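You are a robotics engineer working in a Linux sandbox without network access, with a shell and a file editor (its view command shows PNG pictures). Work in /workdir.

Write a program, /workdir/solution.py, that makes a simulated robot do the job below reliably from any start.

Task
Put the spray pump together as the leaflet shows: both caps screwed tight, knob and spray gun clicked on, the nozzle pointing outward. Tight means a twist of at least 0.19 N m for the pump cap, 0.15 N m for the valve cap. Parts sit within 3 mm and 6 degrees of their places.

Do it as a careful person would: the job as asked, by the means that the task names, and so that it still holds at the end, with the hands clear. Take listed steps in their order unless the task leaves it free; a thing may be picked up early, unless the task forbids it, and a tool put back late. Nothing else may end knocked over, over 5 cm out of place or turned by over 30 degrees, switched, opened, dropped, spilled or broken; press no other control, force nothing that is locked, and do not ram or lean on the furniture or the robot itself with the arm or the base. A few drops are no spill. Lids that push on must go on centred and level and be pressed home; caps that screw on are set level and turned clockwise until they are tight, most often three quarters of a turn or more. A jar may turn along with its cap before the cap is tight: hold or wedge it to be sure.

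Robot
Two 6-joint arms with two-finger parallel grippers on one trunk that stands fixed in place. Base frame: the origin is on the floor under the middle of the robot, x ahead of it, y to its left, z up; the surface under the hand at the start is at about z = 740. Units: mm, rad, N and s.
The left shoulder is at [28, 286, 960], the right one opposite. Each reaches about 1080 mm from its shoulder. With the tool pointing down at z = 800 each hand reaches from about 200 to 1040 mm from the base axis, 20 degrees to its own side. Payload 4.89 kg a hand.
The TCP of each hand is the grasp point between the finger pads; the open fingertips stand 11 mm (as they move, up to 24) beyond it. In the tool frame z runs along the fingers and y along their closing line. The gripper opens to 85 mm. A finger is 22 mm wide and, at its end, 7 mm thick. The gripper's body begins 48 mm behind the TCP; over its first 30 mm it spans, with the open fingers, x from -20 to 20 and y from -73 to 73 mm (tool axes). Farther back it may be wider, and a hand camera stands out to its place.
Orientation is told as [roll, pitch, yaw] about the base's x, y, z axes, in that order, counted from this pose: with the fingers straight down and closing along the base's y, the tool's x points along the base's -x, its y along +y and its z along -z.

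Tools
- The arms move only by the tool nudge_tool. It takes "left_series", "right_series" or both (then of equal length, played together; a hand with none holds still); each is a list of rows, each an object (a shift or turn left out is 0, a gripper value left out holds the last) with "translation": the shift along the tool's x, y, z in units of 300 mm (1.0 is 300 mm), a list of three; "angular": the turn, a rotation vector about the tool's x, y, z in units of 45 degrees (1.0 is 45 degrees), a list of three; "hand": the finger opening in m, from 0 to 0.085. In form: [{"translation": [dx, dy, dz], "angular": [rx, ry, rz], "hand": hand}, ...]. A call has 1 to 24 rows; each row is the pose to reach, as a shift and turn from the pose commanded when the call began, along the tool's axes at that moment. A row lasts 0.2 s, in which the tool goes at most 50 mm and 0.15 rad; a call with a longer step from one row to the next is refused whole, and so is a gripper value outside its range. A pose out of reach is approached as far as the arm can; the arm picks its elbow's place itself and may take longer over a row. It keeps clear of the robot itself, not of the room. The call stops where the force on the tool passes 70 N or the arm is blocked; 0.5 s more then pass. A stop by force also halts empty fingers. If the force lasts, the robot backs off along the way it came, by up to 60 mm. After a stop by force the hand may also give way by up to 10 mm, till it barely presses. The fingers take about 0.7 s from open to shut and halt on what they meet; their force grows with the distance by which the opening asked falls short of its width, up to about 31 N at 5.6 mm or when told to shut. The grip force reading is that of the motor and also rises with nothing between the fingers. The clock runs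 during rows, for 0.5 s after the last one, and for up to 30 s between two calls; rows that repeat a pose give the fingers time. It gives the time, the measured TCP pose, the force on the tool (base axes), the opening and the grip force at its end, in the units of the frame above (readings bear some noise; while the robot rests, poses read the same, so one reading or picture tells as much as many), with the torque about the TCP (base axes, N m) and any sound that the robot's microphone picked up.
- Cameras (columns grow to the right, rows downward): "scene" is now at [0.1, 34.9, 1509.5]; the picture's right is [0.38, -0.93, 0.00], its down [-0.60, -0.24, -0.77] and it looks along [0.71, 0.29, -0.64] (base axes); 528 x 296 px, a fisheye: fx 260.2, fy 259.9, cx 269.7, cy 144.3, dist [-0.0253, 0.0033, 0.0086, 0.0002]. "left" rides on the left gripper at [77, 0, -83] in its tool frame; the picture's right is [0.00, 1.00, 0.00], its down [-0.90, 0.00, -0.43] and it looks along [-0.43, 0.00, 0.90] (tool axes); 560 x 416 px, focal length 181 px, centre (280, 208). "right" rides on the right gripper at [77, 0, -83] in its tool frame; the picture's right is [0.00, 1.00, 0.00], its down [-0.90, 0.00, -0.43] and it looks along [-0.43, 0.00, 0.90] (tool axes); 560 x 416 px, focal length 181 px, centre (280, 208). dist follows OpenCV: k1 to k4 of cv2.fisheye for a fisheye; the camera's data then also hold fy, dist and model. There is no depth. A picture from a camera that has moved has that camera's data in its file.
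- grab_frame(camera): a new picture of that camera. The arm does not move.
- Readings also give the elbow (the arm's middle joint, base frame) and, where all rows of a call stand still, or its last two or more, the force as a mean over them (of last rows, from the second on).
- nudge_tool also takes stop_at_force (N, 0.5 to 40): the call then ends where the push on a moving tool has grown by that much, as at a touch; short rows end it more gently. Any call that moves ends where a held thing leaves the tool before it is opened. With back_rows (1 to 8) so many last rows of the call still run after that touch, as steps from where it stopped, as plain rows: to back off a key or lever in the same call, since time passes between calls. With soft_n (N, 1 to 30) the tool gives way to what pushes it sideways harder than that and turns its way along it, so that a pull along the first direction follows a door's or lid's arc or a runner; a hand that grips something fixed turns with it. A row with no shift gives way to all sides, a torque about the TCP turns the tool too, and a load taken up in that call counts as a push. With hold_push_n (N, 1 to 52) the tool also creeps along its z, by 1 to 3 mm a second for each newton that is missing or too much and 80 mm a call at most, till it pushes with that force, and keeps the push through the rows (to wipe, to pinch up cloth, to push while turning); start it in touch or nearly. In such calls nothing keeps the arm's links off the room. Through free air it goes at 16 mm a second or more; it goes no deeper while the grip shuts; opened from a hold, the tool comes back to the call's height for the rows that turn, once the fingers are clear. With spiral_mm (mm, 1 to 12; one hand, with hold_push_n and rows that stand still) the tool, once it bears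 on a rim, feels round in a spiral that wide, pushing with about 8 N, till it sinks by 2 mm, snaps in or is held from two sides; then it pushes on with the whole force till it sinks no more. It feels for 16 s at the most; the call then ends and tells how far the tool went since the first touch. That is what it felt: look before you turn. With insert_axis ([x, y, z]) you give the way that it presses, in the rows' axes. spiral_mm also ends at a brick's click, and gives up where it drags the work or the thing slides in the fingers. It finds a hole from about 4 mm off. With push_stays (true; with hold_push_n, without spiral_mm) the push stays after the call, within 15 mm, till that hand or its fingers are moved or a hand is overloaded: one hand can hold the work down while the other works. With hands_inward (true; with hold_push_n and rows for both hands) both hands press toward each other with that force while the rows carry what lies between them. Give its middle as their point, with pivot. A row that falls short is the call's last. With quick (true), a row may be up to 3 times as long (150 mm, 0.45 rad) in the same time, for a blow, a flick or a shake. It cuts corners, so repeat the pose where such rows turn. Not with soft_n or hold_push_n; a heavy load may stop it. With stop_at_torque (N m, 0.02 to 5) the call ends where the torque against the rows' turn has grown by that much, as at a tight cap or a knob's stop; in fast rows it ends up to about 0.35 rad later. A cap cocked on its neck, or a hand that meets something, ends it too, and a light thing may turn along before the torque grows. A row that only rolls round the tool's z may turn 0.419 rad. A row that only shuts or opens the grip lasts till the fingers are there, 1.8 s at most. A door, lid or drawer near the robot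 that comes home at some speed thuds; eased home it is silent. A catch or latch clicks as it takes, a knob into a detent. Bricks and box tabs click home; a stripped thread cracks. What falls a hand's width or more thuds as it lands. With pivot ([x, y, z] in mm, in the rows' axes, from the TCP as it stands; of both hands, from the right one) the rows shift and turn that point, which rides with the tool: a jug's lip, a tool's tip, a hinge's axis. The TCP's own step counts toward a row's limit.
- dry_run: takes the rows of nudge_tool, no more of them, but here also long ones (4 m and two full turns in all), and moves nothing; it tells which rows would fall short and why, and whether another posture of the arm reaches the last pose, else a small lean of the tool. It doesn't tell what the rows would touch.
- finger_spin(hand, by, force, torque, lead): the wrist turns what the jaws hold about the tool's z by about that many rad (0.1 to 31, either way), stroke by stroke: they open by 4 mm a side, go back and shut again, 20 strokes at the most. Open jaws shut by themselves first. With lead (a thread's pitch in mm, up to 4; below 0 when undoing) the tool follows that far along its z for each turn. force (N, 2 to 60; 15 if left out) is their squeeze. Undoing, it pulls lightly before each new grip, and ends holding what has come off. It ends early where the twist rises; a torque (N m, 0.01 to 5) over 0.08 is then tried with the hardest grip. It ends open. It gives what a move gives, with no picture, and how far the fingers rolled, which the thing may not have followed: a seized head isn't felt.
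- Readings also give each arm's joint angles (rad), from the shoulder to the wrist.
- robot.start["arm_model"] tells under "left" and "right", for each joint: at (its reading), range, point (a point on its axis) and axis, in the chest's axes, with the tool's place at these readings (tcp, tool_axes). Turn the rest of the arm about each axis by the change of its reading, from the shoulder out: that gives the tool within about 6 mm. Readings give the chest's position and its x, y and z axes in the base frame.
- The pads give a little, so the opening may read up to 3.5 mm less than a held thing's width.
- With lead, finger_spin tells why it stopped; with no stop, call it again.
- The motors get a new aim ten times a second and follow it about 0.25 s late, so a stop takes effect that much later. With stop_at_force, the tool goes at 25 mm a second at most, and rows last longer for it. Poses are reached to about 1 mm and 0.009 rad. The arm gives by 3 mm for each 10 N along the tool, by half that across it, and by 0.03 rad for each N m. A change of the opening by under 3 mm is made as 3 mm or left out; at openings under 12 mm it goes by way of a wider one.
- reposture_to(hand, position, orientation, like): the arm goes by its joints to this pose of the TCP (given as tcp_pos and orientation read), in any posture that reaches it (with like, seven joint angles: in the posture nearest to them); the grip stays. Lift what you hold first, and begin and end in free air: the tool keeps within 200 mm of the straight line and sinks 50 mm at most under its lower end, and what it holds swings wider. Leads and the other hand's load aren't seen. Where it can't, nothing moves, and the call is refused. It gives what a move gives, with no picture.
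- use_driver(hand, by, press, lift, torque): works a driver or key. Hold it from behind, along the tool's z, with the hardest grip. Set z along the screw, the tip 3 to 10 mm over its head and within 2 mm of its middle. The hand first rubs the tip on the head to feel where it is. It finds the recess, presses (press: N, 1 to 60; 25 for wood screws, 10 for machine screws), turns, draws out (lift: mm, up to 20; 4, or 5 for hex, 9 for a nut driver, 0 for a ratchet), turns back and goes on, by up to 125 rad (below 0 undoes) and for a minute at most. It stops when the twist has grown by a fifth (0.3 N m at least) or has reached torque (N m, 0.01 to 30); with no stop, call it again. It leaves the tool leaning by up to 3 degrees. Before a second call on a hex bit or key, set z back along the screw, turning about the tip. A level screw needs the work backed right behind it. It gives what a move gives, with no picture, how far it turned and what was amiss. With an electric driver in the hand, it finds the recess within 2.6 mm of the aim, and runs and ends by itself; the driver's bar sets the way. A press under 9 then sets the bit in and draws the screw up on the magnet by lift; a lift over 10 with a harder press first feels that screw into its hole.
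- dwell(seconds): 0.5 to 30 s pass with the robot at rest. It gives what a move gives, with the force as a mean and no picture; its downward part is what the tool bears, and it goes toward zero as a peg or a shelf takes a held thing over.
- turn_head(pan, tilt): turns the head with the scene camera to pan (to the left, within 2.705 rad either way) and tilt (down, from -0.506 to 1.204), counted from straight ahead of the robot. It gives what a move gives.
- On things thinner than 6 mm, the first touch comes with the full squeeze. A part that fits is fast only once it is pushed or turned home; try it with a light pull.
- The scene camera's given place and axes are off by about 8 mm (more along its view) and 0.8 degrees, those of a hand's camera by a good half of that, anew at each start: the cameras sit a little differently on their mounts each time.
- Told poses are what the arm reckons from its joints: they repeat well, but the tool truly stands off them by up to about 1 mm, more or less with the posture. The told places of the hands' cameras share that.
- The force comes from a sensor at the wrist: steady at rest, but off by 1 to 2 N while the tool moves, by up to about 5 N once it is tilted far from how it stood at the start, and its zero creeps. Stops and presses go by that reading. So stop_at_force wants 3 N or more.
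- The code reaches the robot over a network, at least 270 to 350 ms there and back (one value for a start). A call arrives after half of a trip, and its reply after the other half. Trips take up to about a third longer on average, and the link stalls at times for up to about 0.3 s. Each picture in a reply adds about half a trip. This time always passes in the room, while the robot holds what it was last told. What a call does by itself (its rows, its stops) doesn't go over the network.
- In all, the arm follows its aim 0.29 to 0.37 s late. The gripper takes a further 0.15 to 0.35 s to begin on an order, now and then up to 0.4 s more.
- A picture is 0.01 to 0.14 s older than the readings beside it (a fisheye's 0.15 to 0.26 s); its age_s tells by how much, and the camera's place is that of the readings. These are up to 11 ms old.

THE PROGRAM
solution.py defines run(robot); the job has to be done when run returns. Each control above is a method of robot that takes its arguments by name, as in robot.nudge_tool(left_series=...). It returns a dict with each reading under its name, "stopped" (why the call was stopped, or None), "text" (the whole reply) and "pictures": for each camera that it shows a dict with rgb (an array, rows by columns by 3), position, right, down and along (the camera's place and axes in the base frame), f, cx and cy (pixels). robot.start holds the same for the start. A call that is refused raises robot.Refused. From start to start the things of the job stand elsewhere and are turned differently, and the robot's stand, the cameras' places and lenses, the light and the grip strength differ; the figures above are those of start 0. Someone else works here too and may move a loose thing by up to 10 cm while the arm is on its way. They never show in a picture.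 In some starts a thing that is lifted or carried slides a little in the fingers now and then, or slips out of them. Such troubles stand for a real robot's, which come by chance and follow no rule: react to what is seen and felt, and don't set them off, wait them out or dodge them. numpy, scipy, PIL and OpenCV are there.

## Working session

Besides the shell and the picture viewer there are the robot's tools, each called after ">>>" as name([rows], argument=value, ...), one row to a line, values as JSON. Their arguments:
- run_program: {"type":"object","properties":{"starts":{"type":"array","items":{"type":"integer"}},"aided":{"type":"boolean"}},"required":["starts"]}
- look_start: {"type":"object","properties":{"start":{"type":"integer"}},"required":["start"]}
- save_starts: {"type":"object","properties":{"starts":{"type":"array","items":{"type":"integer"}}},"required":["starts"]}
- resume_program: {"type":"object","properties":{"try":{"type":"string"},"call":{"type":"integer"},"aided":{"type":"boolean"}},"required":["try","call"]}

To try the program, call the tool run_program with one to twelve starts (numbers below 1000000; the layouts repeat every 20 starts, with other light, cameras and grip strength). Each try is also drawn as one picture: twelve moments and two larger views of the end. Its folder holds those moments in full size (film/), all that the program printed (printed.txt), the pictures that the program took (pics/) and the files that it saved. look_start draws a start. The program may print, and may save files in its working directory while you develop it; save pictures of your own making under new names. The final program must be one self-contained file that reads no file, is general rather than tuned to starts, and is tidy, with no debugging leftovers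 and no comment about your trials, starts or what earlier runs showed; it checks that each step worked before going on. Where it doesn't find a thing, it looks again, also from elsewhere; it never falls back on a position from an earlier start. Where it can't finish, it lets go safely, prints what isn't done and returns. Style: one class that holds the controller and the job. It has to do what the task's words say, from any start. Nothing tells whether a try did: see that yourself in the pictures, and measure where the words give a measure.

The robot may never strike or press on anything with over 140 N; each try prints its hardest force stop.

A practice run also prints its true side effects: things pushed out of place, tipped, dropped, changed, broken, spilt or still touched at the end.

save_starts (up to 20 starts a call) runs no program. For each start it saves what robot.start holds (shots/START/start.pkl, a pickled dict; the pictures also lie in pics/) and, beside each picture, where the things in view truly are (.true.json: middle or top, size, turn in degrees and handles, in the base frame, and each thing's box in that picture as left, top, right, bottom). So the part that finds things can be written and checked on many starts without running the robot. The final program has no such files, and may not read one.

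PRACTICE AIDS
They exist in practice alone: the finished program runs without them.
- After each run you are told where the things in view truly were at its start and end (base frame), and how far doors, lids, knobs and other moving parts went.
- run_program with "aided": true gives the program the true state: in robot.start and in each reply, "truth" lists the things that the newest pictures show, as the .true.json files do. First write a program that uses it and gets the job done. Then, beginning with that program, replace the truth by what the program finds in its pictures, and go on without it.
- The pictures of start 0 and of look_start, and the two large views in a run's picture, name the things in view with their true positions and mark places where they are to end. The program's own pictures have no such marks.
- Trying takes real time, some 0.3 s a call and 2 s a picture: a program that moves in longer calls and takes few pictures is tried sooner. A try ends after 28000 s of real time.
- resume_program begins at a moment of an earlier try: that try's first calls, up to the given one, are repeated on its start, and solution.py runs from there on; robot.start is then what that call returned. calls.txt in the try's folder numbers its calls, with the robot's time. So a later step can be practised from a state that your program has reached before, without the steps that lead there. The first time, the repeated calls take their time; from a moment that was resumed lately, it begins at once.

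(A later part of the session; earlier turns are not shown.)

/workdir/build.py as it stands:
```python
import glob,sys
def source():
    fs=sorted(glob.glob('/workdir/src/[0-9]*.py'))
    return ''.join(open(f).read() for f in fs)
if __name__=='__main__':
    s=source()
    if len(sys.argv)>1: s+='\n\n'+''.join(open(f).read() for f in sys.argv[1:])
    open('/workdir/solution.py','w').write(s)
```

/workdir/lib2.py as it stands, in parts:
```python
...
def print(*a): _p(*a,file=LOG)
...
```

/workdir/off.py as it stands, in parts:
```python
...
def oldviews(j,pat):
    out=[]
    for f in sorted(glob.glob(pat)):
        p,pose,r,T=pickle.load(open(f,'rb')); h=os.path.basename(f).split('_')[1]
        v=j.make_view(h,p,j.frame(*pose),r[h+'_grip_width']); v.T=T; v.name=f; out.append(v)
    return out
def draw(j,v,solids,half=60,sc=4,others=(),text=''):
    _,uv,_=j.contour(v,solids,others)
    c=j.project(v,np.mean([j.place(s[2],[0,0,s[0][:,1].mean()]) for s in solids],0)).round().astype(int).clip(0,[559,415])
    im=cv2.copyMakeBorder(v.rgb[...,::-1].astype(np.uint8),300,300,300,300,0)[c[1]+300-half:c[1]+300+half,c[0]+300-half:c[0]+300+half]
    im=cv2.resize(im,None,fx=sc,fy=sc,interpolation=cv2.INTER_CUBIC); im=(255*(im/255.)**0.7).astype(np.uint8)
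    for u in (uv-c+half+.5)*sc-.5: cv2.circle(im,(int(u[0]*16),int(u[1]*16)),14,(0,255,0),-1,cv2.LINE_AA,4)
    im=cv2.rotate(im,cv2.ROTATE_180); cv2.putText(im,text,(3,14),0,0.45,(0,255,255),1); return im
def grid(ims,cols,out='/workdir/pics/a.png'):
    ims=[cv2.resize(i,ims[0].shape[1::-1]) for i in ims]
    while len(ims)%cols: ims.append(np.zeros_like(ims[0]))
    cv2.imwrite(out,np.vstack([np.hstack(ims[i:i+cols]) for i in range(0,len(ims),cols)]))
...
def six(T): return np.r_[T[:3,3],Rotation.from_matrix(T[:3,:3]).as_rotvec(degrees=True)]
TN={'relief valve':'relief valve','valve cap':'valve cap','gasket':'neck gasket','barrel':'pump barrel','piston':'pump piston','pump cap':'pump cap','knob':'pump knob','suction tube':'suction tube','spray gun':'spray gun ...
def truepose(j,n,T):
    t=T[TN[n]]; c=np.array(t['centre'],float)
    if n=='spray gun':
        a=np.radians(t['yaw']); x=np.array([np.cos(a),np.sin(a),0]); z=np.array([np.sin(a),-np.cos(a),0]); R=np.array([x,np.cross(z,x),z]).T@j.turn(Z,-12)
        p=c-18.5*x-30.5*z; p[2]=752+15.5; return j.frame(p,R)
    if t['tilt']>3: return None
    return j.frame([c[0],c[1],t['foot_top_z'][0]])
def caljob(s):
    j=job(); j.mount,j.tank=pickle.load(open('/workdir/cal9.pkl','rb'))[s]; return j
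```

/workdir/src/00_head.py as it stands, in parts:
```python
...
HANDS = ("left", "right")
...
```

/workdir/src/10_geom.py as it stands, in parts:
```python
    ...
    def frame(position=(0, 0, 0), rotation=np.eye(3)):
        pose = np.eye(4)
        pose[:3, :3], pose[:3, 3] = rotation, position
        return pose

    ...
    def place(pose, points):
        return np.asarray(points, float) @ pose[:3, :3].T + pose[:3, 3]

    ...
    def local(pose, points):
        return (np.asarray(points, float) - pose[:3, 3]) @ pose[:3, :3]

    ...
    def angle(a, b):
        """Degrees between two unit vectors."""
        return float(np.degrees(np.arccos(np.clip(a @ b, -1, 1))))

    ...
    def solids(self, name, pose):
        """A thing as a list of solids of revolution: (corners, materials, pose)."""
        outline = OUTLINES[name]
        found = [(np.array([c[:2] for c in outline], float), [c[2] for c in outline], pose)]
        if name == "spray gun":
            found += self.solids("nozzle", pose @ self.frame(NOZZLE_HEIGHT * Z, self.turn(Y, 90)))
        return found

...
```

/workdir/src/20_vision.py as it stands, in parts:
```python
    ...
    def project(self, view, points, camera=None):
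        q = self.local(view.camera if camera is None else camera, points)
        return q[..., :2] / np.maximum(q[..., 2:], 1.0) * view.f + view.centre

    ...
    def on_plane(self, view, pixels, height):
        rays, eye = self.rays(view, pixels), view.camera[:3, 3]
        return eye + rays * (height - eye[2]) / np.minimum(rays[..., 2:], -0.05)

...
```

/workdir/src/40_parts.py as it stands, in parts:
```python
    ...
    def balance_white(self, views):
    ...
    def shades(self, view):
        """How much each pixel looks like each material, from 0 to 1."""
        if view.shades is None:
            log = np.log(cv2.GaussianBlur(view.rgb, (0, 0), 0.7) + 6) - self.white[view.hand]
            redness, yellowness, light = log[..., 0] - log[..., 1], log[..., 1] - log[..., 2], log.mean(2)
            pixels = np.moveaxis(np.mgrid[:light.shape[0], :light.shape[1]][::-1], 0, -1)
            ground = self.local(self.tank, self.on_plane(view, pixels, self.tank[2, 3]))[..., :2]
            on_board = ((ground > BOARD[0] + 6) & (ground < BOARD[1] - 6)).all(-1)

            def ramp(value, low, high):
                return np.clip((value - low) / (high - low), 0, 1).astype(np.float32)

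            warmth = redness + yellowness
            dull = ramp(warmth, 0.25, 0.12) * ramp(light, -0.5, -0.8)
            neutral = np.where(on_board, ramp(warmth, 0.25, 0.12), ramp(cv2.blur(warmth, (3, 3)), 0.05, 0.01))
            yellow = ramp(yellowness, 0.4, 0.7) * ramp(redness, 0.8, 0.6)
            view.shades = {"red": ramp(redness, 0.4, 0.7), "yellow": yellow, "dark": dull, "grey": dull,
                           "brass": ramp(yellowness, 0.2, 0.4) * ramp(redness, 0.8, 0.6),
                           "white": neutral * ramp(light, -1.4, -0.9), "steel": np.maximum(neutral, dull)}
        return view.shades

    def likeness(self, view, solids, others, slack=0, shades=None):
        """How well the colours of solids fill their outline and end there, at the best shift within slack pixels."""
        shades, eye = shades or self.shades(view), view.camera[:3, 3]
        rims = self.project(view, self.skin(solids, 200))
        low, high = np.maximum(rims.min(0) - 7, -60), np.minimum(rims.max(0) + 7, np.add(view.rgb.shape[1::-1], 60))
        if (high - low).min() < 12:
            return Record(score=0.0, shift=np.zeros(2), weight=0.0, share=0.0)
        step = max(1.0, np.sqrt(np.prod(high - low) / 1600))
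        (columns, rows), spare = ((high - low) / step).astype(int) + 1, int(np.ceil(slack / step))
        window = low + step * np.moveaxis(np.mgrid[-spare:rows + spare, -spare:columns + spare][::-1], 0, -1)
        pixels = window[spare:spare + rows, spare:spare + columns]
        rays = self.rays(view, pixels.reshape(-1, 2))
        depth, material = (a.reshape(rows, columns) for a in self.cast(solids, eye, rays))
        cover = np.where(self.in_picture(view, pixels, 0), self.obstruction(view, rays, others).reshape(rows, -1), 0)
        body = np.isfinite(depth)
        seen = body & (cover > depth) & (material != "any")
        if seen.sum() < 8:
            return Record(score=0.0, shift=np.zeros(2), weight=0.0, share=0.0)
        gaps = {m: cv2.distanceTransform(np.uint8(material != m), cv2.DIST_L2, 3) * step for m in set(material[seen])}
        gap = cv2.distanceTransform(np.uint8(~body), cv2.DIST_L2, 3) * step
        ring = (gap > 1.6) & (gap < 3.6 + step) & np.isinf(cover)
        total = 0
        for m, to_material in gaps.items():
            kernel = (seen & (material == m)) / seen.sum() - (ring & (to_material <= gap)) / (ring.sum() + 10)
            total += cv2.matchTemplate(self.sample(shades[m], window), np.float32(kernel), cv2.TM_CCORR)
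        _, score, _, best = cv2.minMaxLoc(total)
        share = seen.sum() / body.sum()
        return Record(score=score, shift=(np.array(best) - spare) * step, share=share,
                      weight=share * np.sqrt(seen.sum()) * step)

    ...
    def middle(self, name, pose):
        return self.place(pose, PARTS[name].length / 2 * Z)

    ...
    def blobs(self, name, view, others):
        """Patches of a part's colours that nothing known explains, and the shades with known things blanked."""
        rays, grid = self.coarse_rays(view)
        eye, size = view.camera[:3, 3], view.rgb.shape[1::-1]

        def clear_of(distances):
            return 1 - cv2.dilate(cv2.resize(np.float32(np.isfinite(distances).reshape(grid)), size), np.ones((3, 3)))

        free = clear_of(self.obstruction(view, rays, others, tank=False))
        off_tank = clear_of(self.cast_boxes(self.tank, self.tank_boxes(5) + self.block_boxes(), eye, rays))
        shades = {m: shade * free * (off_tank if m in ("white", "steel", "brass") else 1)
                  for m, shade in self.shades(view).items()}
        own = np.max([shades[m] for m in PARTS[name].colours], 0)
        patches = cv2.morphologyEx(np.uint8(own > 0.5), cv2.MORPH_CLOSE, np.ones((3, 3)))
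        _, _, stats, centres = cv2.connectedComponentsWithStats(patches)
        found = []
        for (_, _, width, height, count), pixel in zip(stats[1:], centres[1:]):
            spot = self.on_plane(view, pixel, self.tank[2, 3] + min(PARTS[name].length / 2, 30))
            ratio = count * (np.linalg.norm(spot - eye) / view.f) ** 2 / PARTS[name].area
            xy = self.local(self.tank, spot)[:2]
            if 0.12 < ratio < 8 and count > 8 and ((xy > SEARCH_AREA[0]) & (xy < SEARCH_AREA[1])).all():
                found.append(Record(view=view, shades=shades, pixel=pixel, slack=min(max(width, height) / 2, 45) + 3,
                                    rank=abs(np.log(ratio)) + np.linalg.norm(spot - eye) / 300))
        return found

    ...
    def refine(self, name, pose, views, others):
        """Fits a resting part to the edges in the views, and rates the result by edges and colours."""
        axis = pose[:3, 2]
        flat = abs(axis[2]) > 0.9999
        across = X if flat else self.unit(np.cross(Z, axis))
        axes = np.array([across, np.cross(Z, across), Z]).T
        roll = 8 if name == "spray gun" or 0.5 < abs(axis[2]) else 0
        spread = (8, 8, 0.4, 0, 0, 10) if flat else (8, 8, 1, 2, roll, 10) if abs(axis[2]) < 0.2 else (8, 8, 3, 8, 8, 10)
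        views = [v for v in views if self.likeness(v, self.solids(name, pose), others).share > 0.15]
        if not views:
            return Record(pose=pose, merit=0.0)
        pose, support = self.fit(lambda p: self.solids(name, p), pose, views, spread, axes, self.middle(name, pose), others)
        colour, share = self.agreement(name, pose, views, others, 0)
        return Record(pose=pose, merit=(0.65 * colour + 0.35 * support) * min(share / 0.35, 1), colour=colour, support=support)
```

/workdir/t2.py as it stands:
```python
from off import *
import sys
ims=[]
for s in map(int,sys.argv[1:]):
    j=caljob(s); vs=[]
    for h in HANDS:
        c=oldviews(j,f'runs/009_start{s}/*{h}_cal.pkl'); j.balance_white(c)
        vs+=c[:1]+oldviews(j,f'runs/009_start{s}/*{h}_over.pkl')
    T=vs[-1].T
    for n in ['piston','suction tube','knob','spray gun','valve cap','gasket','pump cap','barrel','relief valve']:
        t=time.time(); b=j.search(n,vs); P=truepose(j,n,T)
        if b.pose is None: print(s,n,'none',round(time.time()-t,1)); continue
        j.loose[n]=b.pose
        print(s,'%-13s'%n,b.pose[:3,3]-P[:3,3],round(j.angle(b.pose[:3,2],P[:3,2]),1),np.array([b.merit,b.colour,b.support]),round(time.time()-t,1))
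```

View /workdir/pics/a.png

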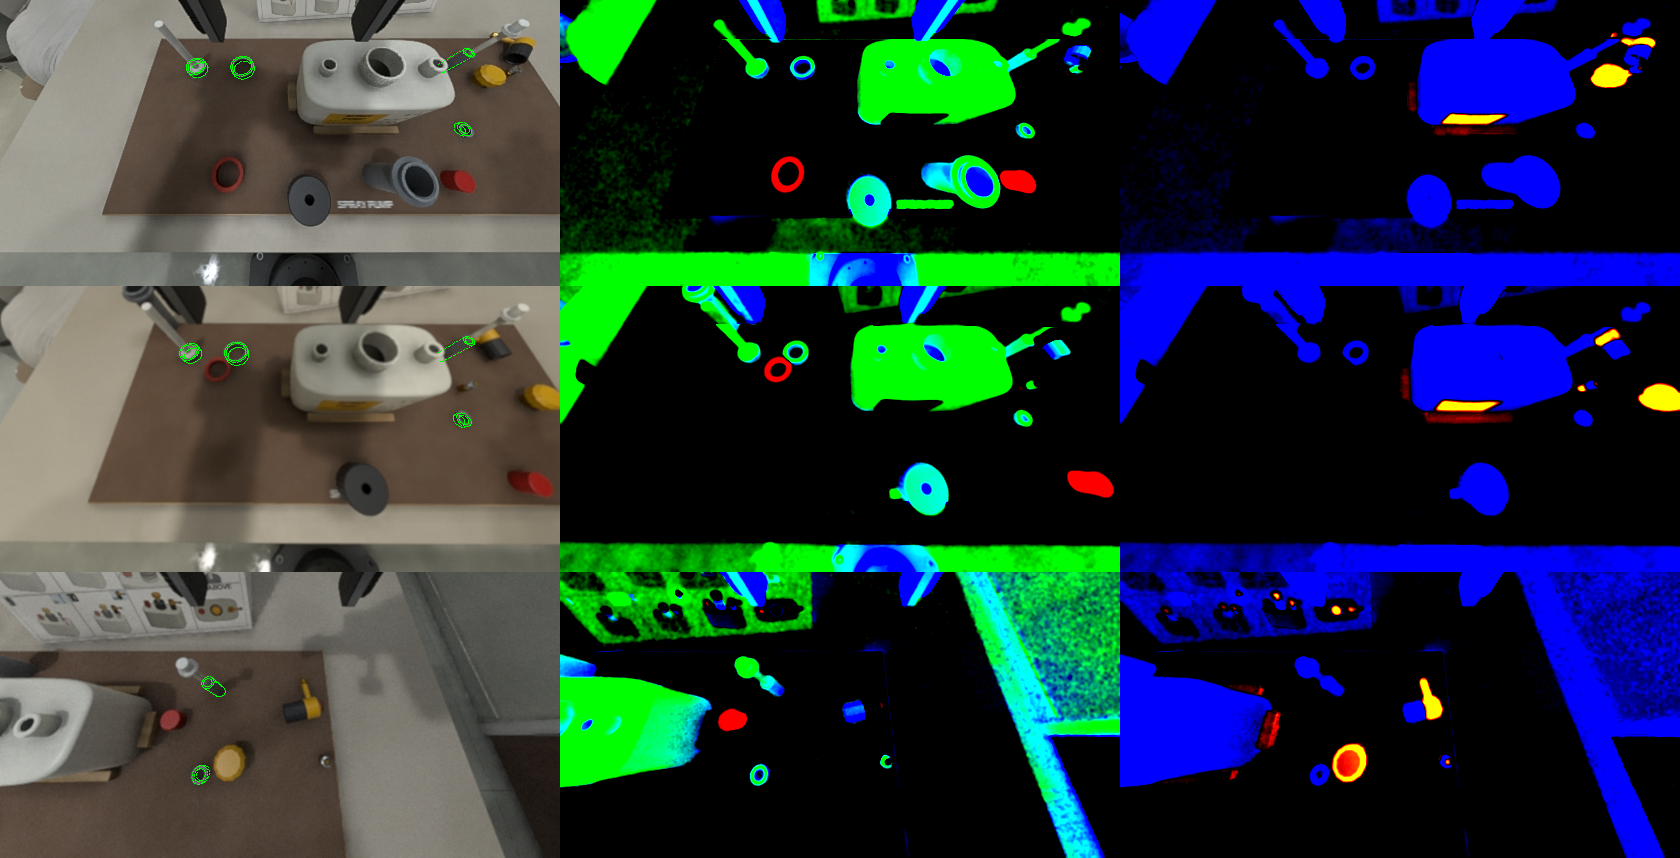

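```bash
cd /workdir && python3 - <<'E'
s=open('src/40_parts.py').read()
a=s.index('            warmth = redness + yellowness'); b=s.index('        return view.shades')
s=s[:a]+'''            warmth = redness + yellowness
            cool, black = ramp(warmth, 0.25, 0.12), ramp(light, -1.7, -2.1)
            neutral = np.where(on_board, cool, ramp(cv2.blur(warmth, (3, 3)), 0.04, 0))
            dark = np.maximum(cool * ramp(light, -0.55, -0.85), black)
            golden = ramp(redness, 0.8, 0.6)
            view.shades = {"red": ramp(redness, 0.4, 0.7), "yellow": golden * ramp(yellowness, 0.35, 0.55),
                           "brass": golden * ramp(yellowness, 0.2, 0.4), "white": neutral * ramp(light, -1.4, -0.9),
                           "dark": dark, "grey": np.maximum(neutral, dark), "steel": np.maximum(neutral, dark)}
'''+s[b:]
s=s.replace('''        ring = (gap > 1.6) & (gap < 3.6 + step) & np.isinf(cover)
''','''        ground = self.local(self.tank, self.on_plane(view, pixels, self.tank[2, 3]))[..., :2]
        on_table = ((ground > BOARD[0] - (45, 120)) & (ground < BOARD[1] + (45, 120))).all(-1)
        ring = (gap > 1.6) & (gap < 3.6 + step) & np.isinf(cover) & on_table
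''')
s=s.replace('min(share / 0.35, 1), colour','min(share / 0.75, 1), colour')
open('src/40_parts.py','w').write(s)
E
python3 t2.py 2 3 & python3 t2.py 4 5 > o2.txt; wait; cat o2.txt
cat > v3.py <<'E'
from off import *
ims=[]
for s in (2,3,4,5):
    j=caljob(s)
    for v in oldviews(j,f'runs/009_start{s}/*relief valve_*.pkl'):
        P=j.frame(np.array(v.T['relief valve']['centre'])-[0,0,15]); 
        ims.append(draw(j,v,j.solids('relief valve',P),half=30,sc=5))
grid(ims,4)
E
python3 v3.py
```

```text
2 piston        [-1.39 -0.53 -0.16] 0.0 [0.74 0.7  0.81] 1.0
2 suction tube  [-0.62 -0.36  0.07] 0.0 [0.66 0.73 0.54] 8.1
2 knob          [-0.03 -0.61  0.48] 0.0 [0.84 0.9  0.74] 2.0
2 spray gun     [-0.63 -0.18  1.41] 1.7 [0.74 0.82 0.6 ] 4.6
2 valve cap     [-1.64 -0.78 -0.12] 0.0 [0.86 0.94 0.73] 2.0
2 gasket        [-1.38 -0.49  0.03] 0.0 [0.92 0.93 0.89] 2.0
2 pump cap      [-1.51 -0.05 -0.06] 0.0 [0.51 0.43 0.66] 9.7
2 barrel        [-1.41 -0.19  0.13] 0.0 [0.71 0.79 0.57] 2.5
2 relief valve  [ 1.08 -0.87 -0.05] 0.0 [0.54 0.48 0.64] 6.7
3 piston        [-1.01 -0.38  0.02] 0.0 [0.69 0.7  0.68] 1.3
3 suction tube  [-0.51  0.74  0.47] 0.0 [0.73 0.77 0.67] 1.2
3 knob          [0.   0.   0.77] 0.0 [0.79 0.86 0.67] 2.2
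3 spray gun     [0.24 2.09 1.01] 0.7 [0.8  0.87 0.67] 4.7
3 valve cap     [-0.35  1.07  0.2 ] 0.0 [0.76 0.77 0.76] 1.8
3 gasket        [-0.54 -0.19  0.65] 0.0 [0.85 0.91 0.75] 2.1
3 pump cap      [-0.84 -0.52  0.32] 0.0 [0.71 0.75 0.63] 2.2
3 barrel        [-0.32 -0.02  0.17] 0.0 [0.73 0.82 0.55] 2.3
3 relief valve  [ 0.28 -2.06  1.46] 11.0 [0.56 0.5  0.68] 6.2
4 piston        [-0.29  0.57  0.17] 0.0 [0.67 0.67 0.68] 8.2
4 suction tube  [-0.6   0.08 -0.33] 0.0 [0.74 0.76 0.7 ] 0.8
4 knob          [-0.59 -0.48  0.09] 0.0 [0.87 0.92 0.78] 1.6
4 spray gun     [-0.77 -0.29  0.38] 0.1 [0.84 0.89 0.74] 3.9
4 valve cap     [-0.41  0.57 -0.25] 0.0 [0.8  0.82 0.78] 1.9
4 gasket        [-0.23  0.96  0.1 ] 0.0 [0.87 0.88 0.85] 2.0
4 pump cap      [-0.45  1.26  0.19] 0.0 [0.66 0.69 0.59] 9.9
4 barrel        [-0.03  1.01  0.23] 0.0 [0.76 0.83 0.62] 1.8
4 relief valve  [-1.24 -0.88  0.19] 3.6 [0.66 0.62 0.72] 6.2
5 piston        [0.42 1.22 0.18] 0.0 [0.56 0.54 0.6 ] 9.9
5 suction tube  [-0.12  0.28  0.12] 0.0 [0.62 0.69 0.49] 9.5
5 knob          [-0.24  0.1   0.44] 0.0 [0.84 0.93 0.66] 2.1
5 spray gun     [-0.56  0.37  0.04] 2.1 [0.74 0.76 0.72] 4.5
5 valve cap     [-0.47  0.94 -0.06] 0.0 [0.79 0.9  0.6 ] 1.8
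5 gasket        [0.25 0.8  0.28] 0.0 [0.86 0.91 0.78] 2.1
5 pump cap none 9.6
5 barrel        [0.94 1.73 0.31] 0.0 [0.77 0.88 0.57] 2.2
5 relief valve  [-0.47 -0.11  0.08] 0.0 [0.53 0.51 0.55] 6.2
```

View /workdir/pics/a.png

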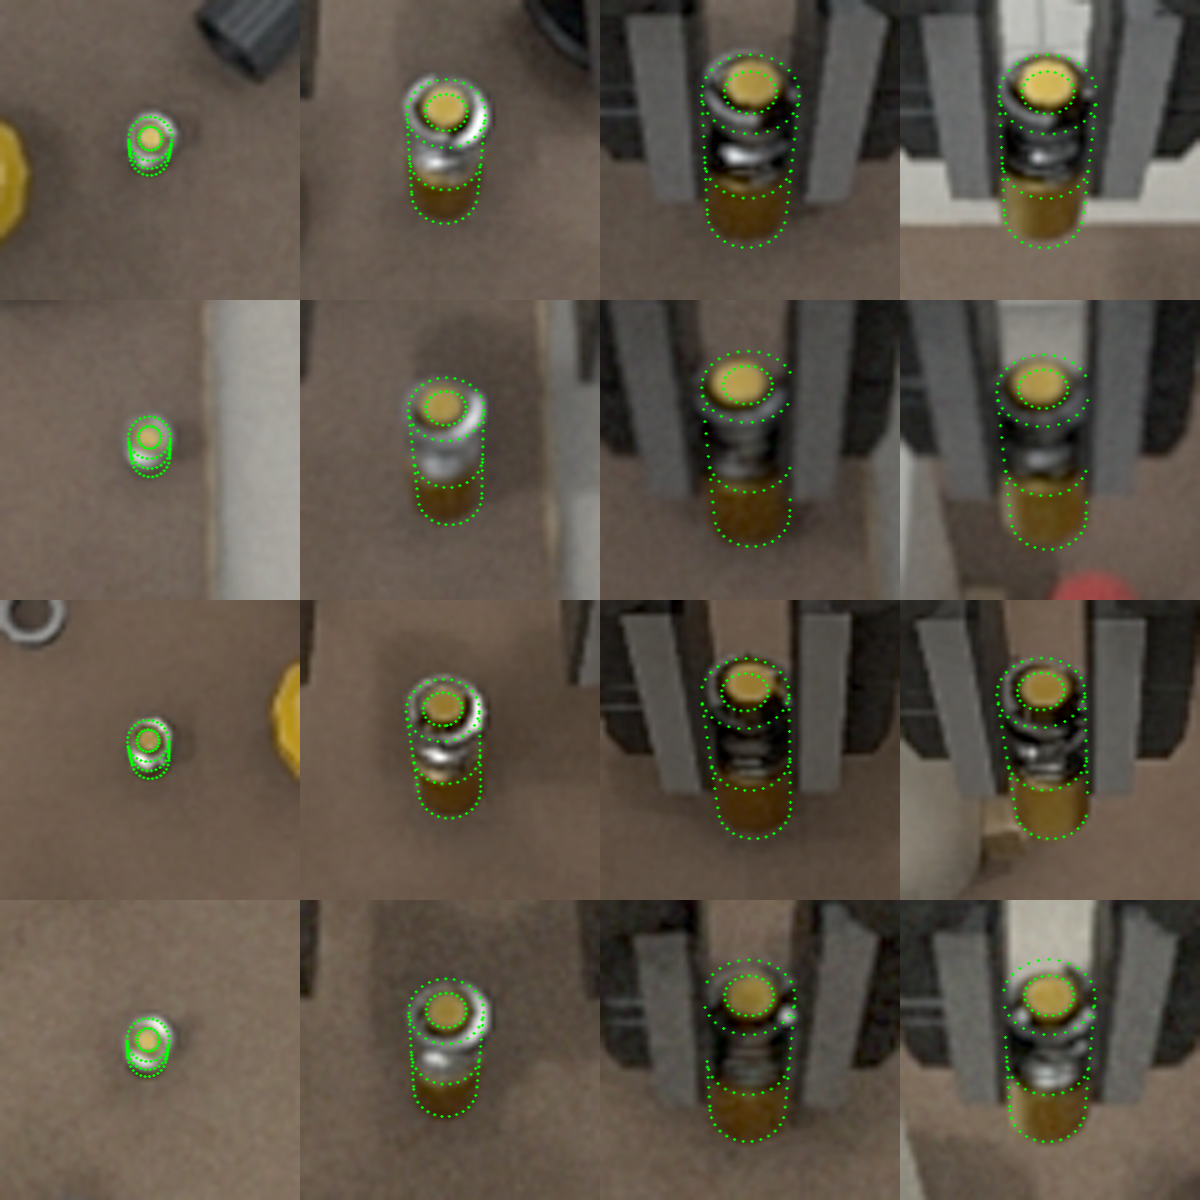

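```bash
cd /workdir && cat > v3.py <<'E'
from off import *
ims=[]
for s in (2,5):
    j=caljob(s); vs=[]
    for h in HANDS:
        c=oldviews(j,f'runs/009_start{s}/*{h}_cal.pkl'); j.balance_white(c)
        vs+=c[:1]+oldviews(j,f'runs/009_start{s}/*{h}_over.pkl')
    n='pump cap'
    for v in vs+oldviews(j,f'runs/009_start{s}/*{n}_*.pkl')[:2]:
        P=truepose(j,n,v.T); f=j.likeness(v,j.solids(n,P),[],2)
        ims.append(draw(j,v,j.solids(n,P),half=50,sc=3,text=f'{f.score:.2f} {f.weight:.0f} {f.share:.2f}'))
grid(ims,4)
E
python3 v3.py
```

```text
(no output)
```

View /workdir/pics/a.png

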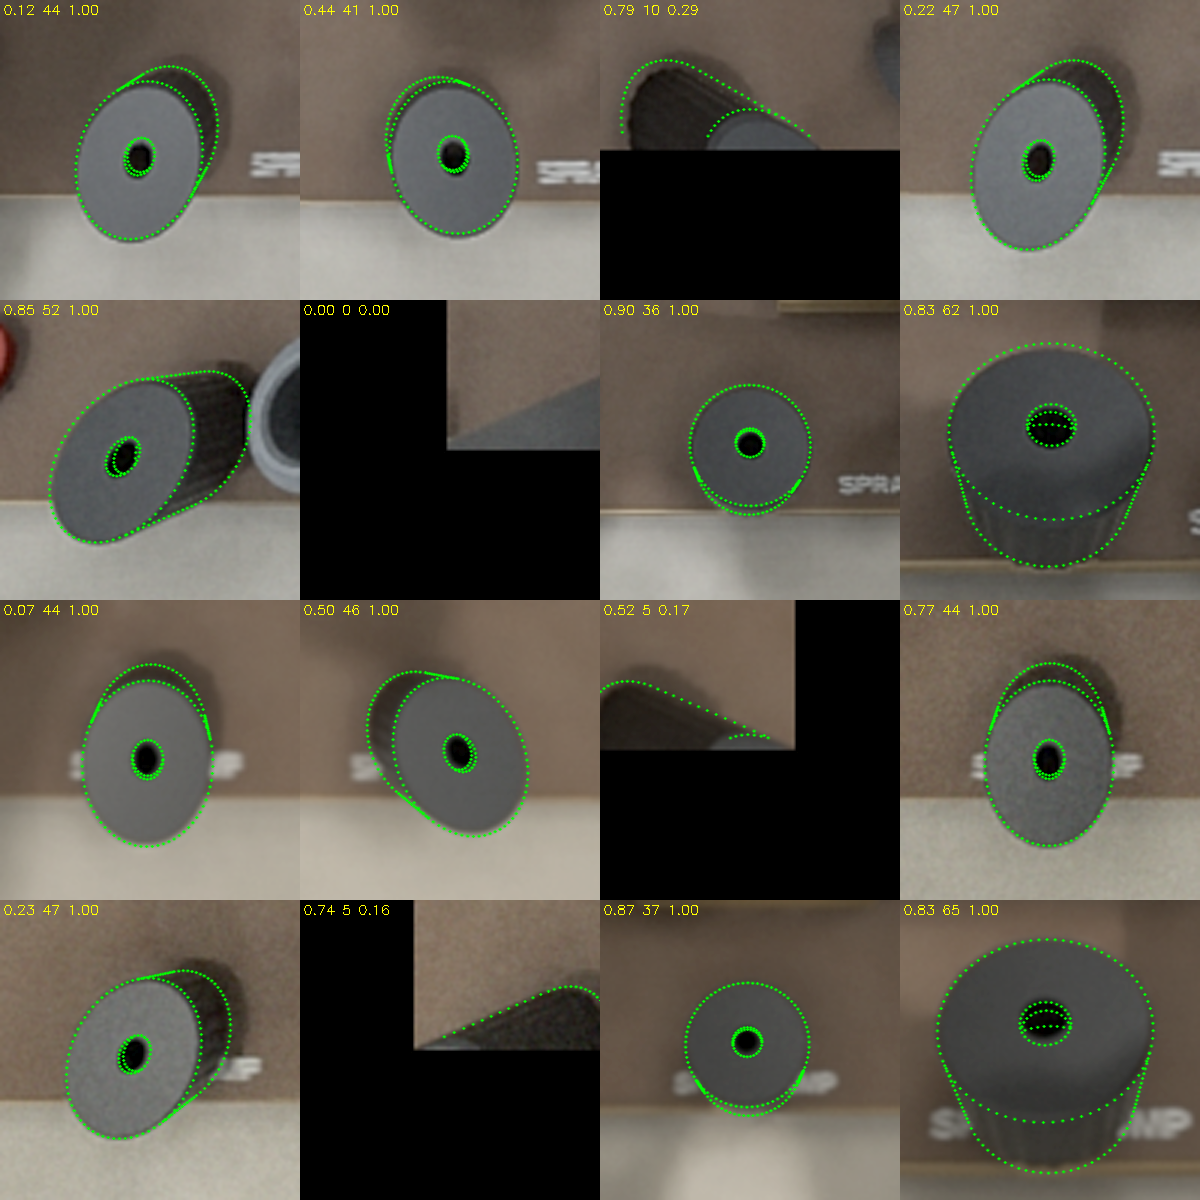

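```bash
cd /workdir && sed -i 's/"dark"/"grey"/g; s/"steel"/"grey"/g' src/00_head.py && python3 - <<'E'
s=open('src/40_parts.py').read()
a=s.index('            cool, black ='); b=s.index('        return view.shades')
s=s[:a]+'''            cool = ramp(warmth, 0.25, 0.12)
            neutral = np.where(on_board, cool, ramp(cv2.blur(warmth, (3, 3)), 0.04, 0))
            dark = np.maximum(cool * ramp(light, -0.55, -0.85), ramp(light, -1.7, -2.1))
            golden = ramp(redness, 0.8, 0.6)
            view.shades = {"red": ramp(redness, 0.4, 0.7), "yellow": golden * ramp(yellowness, 0.35, 0.55),
                           "brass": golden * ramp(yellowness, 0.2, 0.4), "white": neutral * ramp(light, -1.4, -0.9),
                           "grey": np.maximum(neutral, dark)}
'''+s[b:]
s=s.replace('("white", "steel", "brass")','("white", "grey", "brass")')
open('src/40_parts.py','w').write(s)
E
cat > t3.py <<'E'
from off import *
ims=[]
for s in (2,3,4):
    j=caljob(s)
    for h in HANDS: j.balance_white(oldviews(j,f'runs/009_start{s}/*{h}_cal.pkl'))
    for n in TN:
        g=oldviews(j,f'runs/009_start{s}/*{TN[n]}_grip.pkl'); v=oldviews(j,f'runs/009_start{s}/*{TN[n]}_held.pkl')
        if not v or v[0].opening<5 or n=='gasket': continue
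        g,v=g[0],v[0]; P=truepose(j,n,g.T)
        if P is None: continue
        P=v.tool@np.linalg.inv(g.tool)@P
        Q,q=j.fit(lambda p:j.solids(n,p),P,[v],(1.5,0.7,3,1,4,6),v.tool[:3,:3],j.place(v.tool,[0,0,12]),reaches=(5,3,2,1.5,1.2))
        f=j.likeness(v,j.solids(n,Q),[],0)
        t=v.T[TN[n]]
        print(s,'%-13s'%n,six(np.linalg.inv(v.tool)@Q)[:3]-six(np.linalg.inv(v.tool)@P)[:3],round(j.angle(P[:3,2],Q[:3,2]),1),'| mid-true',j.middle(n,Q)-t['centre'],t['tilt'],round(j.angle(Q[:3,2],Z),1),np.array([q,f.score,f.share]))
        ims.append(draw(j,v,j.solids(n,Q),half=75,sc=2,text=f'{s} {n}'))
grid(ims,6)
E
python3 t3.py
```

```text
2 relief valve  [-0.9   0.18 -1.17] 0.6 | mid-true [0.9  0.2  0.77] 1 0.7 [0.75 0.78 1.  ]
2 valve cap     [-1.37 -0.43  0.66] 2.0 | mid-true [ 0.84  0.38 -0.07] 0 2.1 [0.76 0.7  0.99]
2 barrel        [-0.34 -0.31 -0.76] 0.5 | mid-true [0.35 0.43 0.66] 0 0.5 [0.72 0.87 0.99]
2 piston        [ 1.89 -0.78  0.87] 0.5 | mid-true [-0.97 -0.41 -1.46] 0 0.5 [0.63 0.8  0.92]
2 pump cap      [0.25 0.45 1.55] 1.6 | mid-true [ 0.42 -0.43 -1.56] 0 1.5 [0.77 0.92 0.96]
2 knob          [-0.91 -0.07 -0.26] 0.2 | mid-true [0.75 0.33 0.57] 0 0.3 [0.68 0.9  1.  ]
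2 suction tube  [-3.86 -0.14 -1.36] 1.2 | mid-true [ 2.05 -0.58  1.25] 1 1.3 [0.68 0.49 0.83]
2 spray gun     [-0.42  0.23 -1.52] 1.3 | mid-true [-12.85 -12.82   4.15] 90 91.0 [0.62 0.95 0.54]
3 relief valve  [-0.68  0.45 -0.36] 1.4 | mid-true [0.94 0.41 0.06] 1 1.0 [0.62 0.7  1.  ]
3 barrel        [-0.15 -0.57 -0.55] 0.7 | mid-true [-0.38 -0.68  0.45] 0 0.8 [0.64 0.93 1.  ]
3 piston        [ 0.75 -0.75 -0.01] 0.4 | mid-true [-1.24 -0.    0.11] 0 0.5 [0.63 0.65 0.91]
3 pump cap      [-0.58 -0.62 -1.26] 2.1 | mid-true [-0.24 -0.55  1.44] 0 1.9 [0.69 0.94 0.93]
3 knob          [ 0.29  0.42 -1.05] 0.4 | mid-true [-0.07  0.65  0.36] 0 0.4 [0.66 0.87 1.  ]
3 suction tube  [-0.54  1.87  0.63] 0.7 | mid-true [-0.35  1.02 -0.44] 1 0.7 [0.71 0.57 0.86]
3 spray gun     [-1.05  0.11  0.84] 0.5 | mid-true [-17.1   -4.77   2.34] 90 89.3 [0.63 0.54 0.67]
4 relief valve  [-0.13 -0.62 -0.81] 0.5 | mid-true [-0.01 -0.33  0.51] 1 0.7 [0.88 0.68 1.  ]
4 valve cap     [-1.94  0.09  0.84] 1.8 | mid-true [ 1.77 -0.13 -1.35] 0 1.8 [0.91 0.95 0.99]
4 barrel        [-0.59  0.13  0.58] 0.2 | mid-true [ 0.81 -0.2  -0.79] 0 0.4 [0.67 0.79 1.  ]
4 pump cap      [-1.08  0.73  0.51] 1.7 | mid-true [ 1.82 -0.19 -0.31] 0 1.6 [0.71 0.94 0.97]
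4 knob          [-0.77  0.22 -0.78] 0.6 | mid-true [ 0.27 -0.17  0.78] 0 0.2 [0.77 0.85 1.  ]
4 suction tube  [-5.49 -0.56  0.43] 2.3 | mid-true [ 2.49  0.24 -0.68] 0 2.4 [0.8  0.45 0.84]
4 spray gun     [-2.04 -0.26  6.5 ] 0.3 | mid-true [ 3.9  17.88  7.34] 100 90.3 [0.52 0.84 1.  ]
```

View /workdir/pics/a.png

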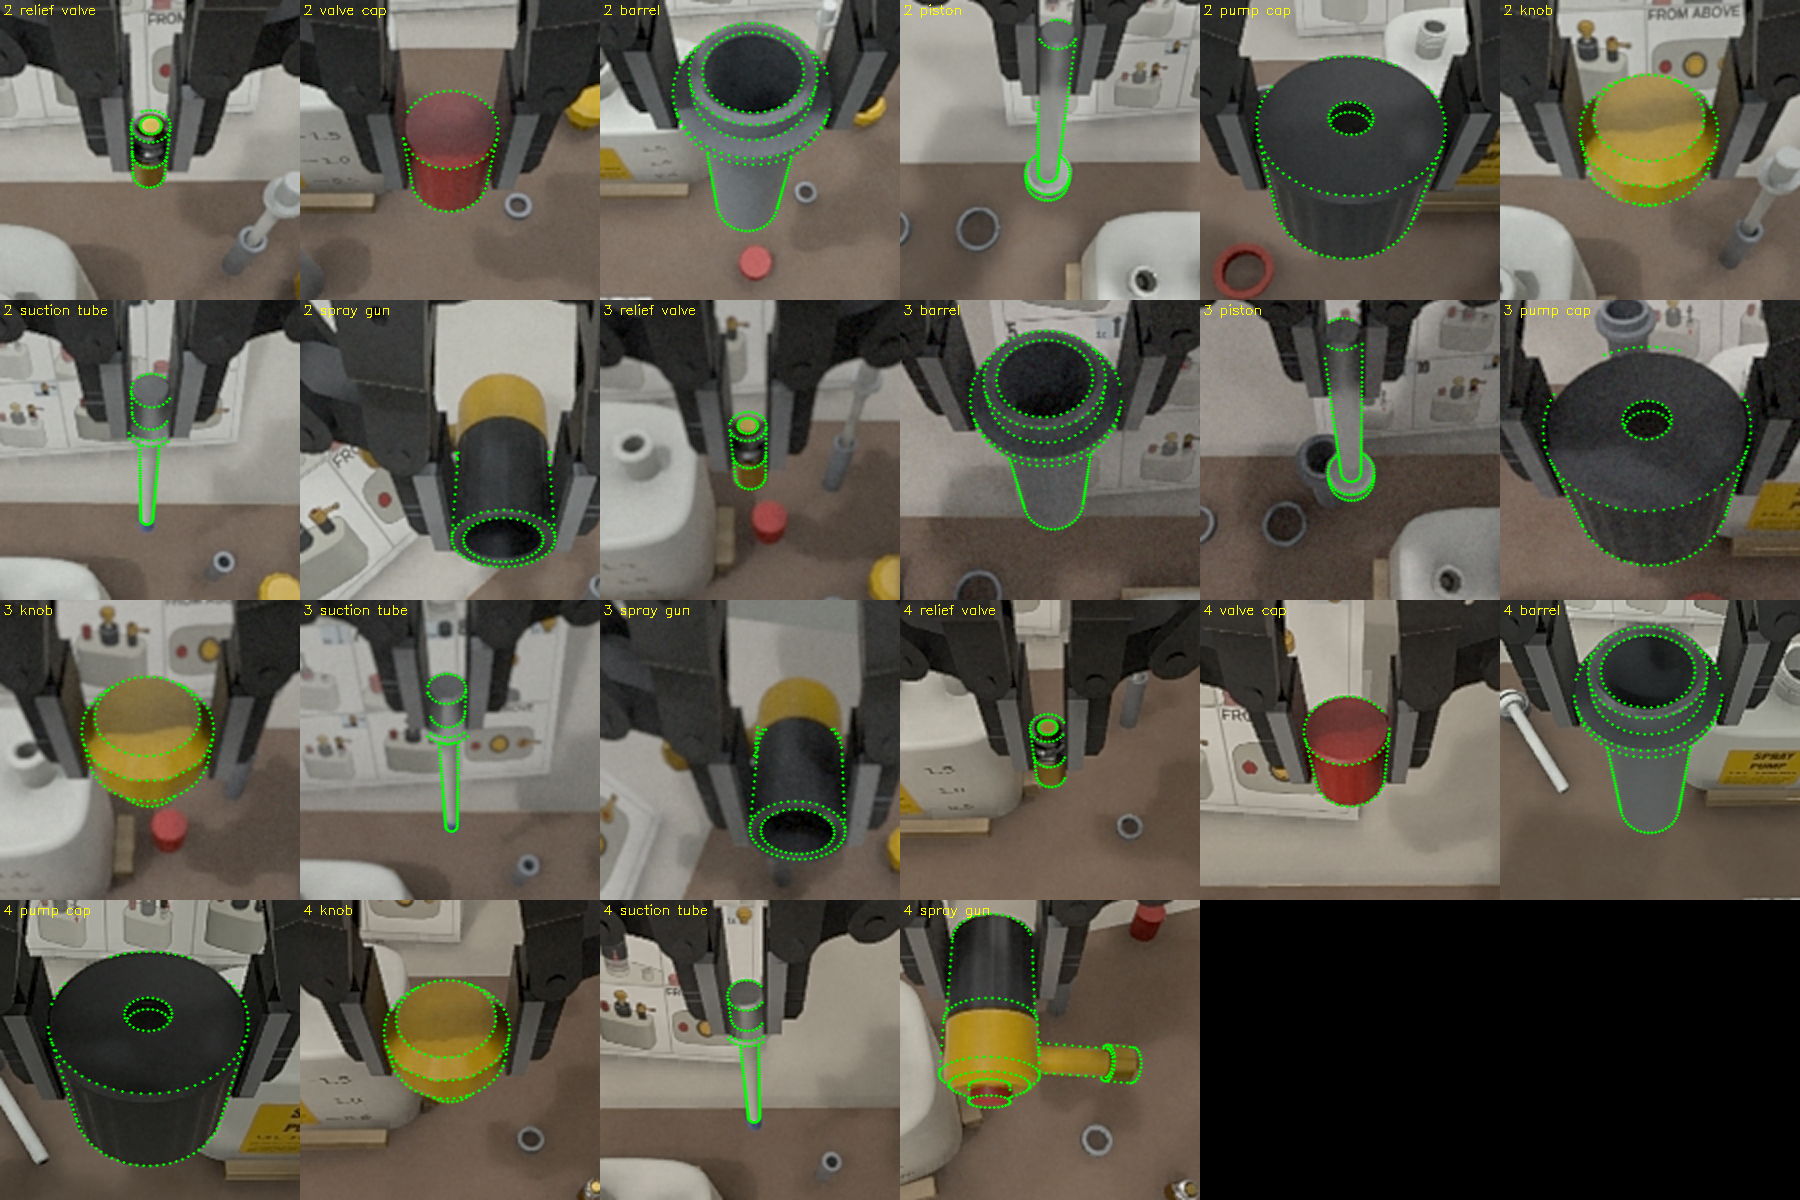

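```bash
cd /workdir && cat > v3.py <<'E'
from off import *
ims=[]
def crop(j,v,p,half,sc):
    c=j.project(v,p).round().astype(int); im=cv2.copyMakeBorder(v.rgb[...,::-1].astype(np.uint8),300,300,300,300,0)[c[1]+300-half:c[1]+300+half,c[0]+300-half:c[0]+300+half]
    im=cv2.resize(im,None,fx=sc,fy=sc,interpolation=cv2.INTER_CUBIC); return cv2.rotate((255*(im/255.)**0.7).astype(np.uint8),cv2.ROTATE_180)
for s,n,k,dz,half in ((2,'suction tube','held',20,50),(4,'suction tube','held',20,50),(2,'suction tube','pre',50,40),(2,'piston','held',0,60),(4,'suction tube','grip',30,50),(3,'spray gun','held',0,60),(2,'piston','pre',0,60),(2,'gasket','pre',0,45)):
    j=caljob(s); v=oldviews(j,f'runs/009_start{s}/*{TN[n]}_{k}.pkl')[0]
    ims.append(crop(j,v,np.array(v.T[TN[n]]['centre'])+[0,0,dz],half,5)); print(v.T[TN[n]])
j=caljob(4); v=oldviews(j,'runs/009_start4/*pump cap_held.pkl')[0]; print(v.T['pump piston'])
for f in ('pump cap_look','pump barrel_held'):
    v=oldviews(j,f'runs/009_start4/*{f}.pkl')[0]; ims.append(crop(j,v,np.array(v.T['pump piston']['centre']),45,5))
grid(ims,4)
E
python3 v3.py
```

```text
{'name': 'suction tube', 'centre': [647.0, -160.0, 985.0], 'size': [21.0, 21.0, 136.0], 'yaw': -90.0, 'tilt': 1, 'foot_top_z': [917.0, 1053.0]}
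{'name': 'suction tube', 'centre': [546.0, -60.0, 985.0], 'size': [21.0, 21.0, 136.0], 'yaw': -90.0, 'tilt': 0, 'foot_top_z': [917.0, 1053.0]}
{'name': 'suction tube', 'centre': [647.0, -229.0, 820.0], 'size': [21.0, 21.0, 136.0], 'yaw': -90.0, 'tilt': 2, 'foot_top_z': [752.0, 888.0]}
{'name': 'pump piston', 'centre': [644.0, 101.0, 985.0], 'size': [28.0, 28.0, 135.0], 'yaw': -90.0, 'tilt': 0, 'foot_top_z': [917.0, 1052.0]}
{'name': 'suction tube', 'centre': [545.0, -130.0, 820.0], 'size': [21.0, 21.0, 136.0], 'yaw': -90.0, 'tilt': 0, 'foot_top_z': [752.0, 888.0]}
{'name': 'spray gun', 'centre': [680.0, -23.0, 929.0], 'size': [68.0, 31.0, 61.0], 'yaw': 12.0, 'tilt': 90, 'foot_top_z': [907.0, 950.0]}
{'name': 'pump piston', 'centre': [645.0, 260.0, 819.0], 'size': [28.0, 28.0, 135.0], 'yaw': -90.0, 'tilt': 0, 'foot_top_z': [752.0, 887.0]}
{'name': 'neck gasket', 'centre': [460.0, 177.0, 758.0], 'size': [48.0, 48.0, 12.0], 'yaw': -80.0, 'tilt': 0, 'foot_top_z': [752.0, 764.0]}
{'name': 'pump piston', 'centre': [491.0, 326.0, 766.0], 'size': [28.0, 28.0, 135.0], 'yaw': -57.0, 'tilt': 97, 'foot_top_z': [742.0, 790.0]}
```

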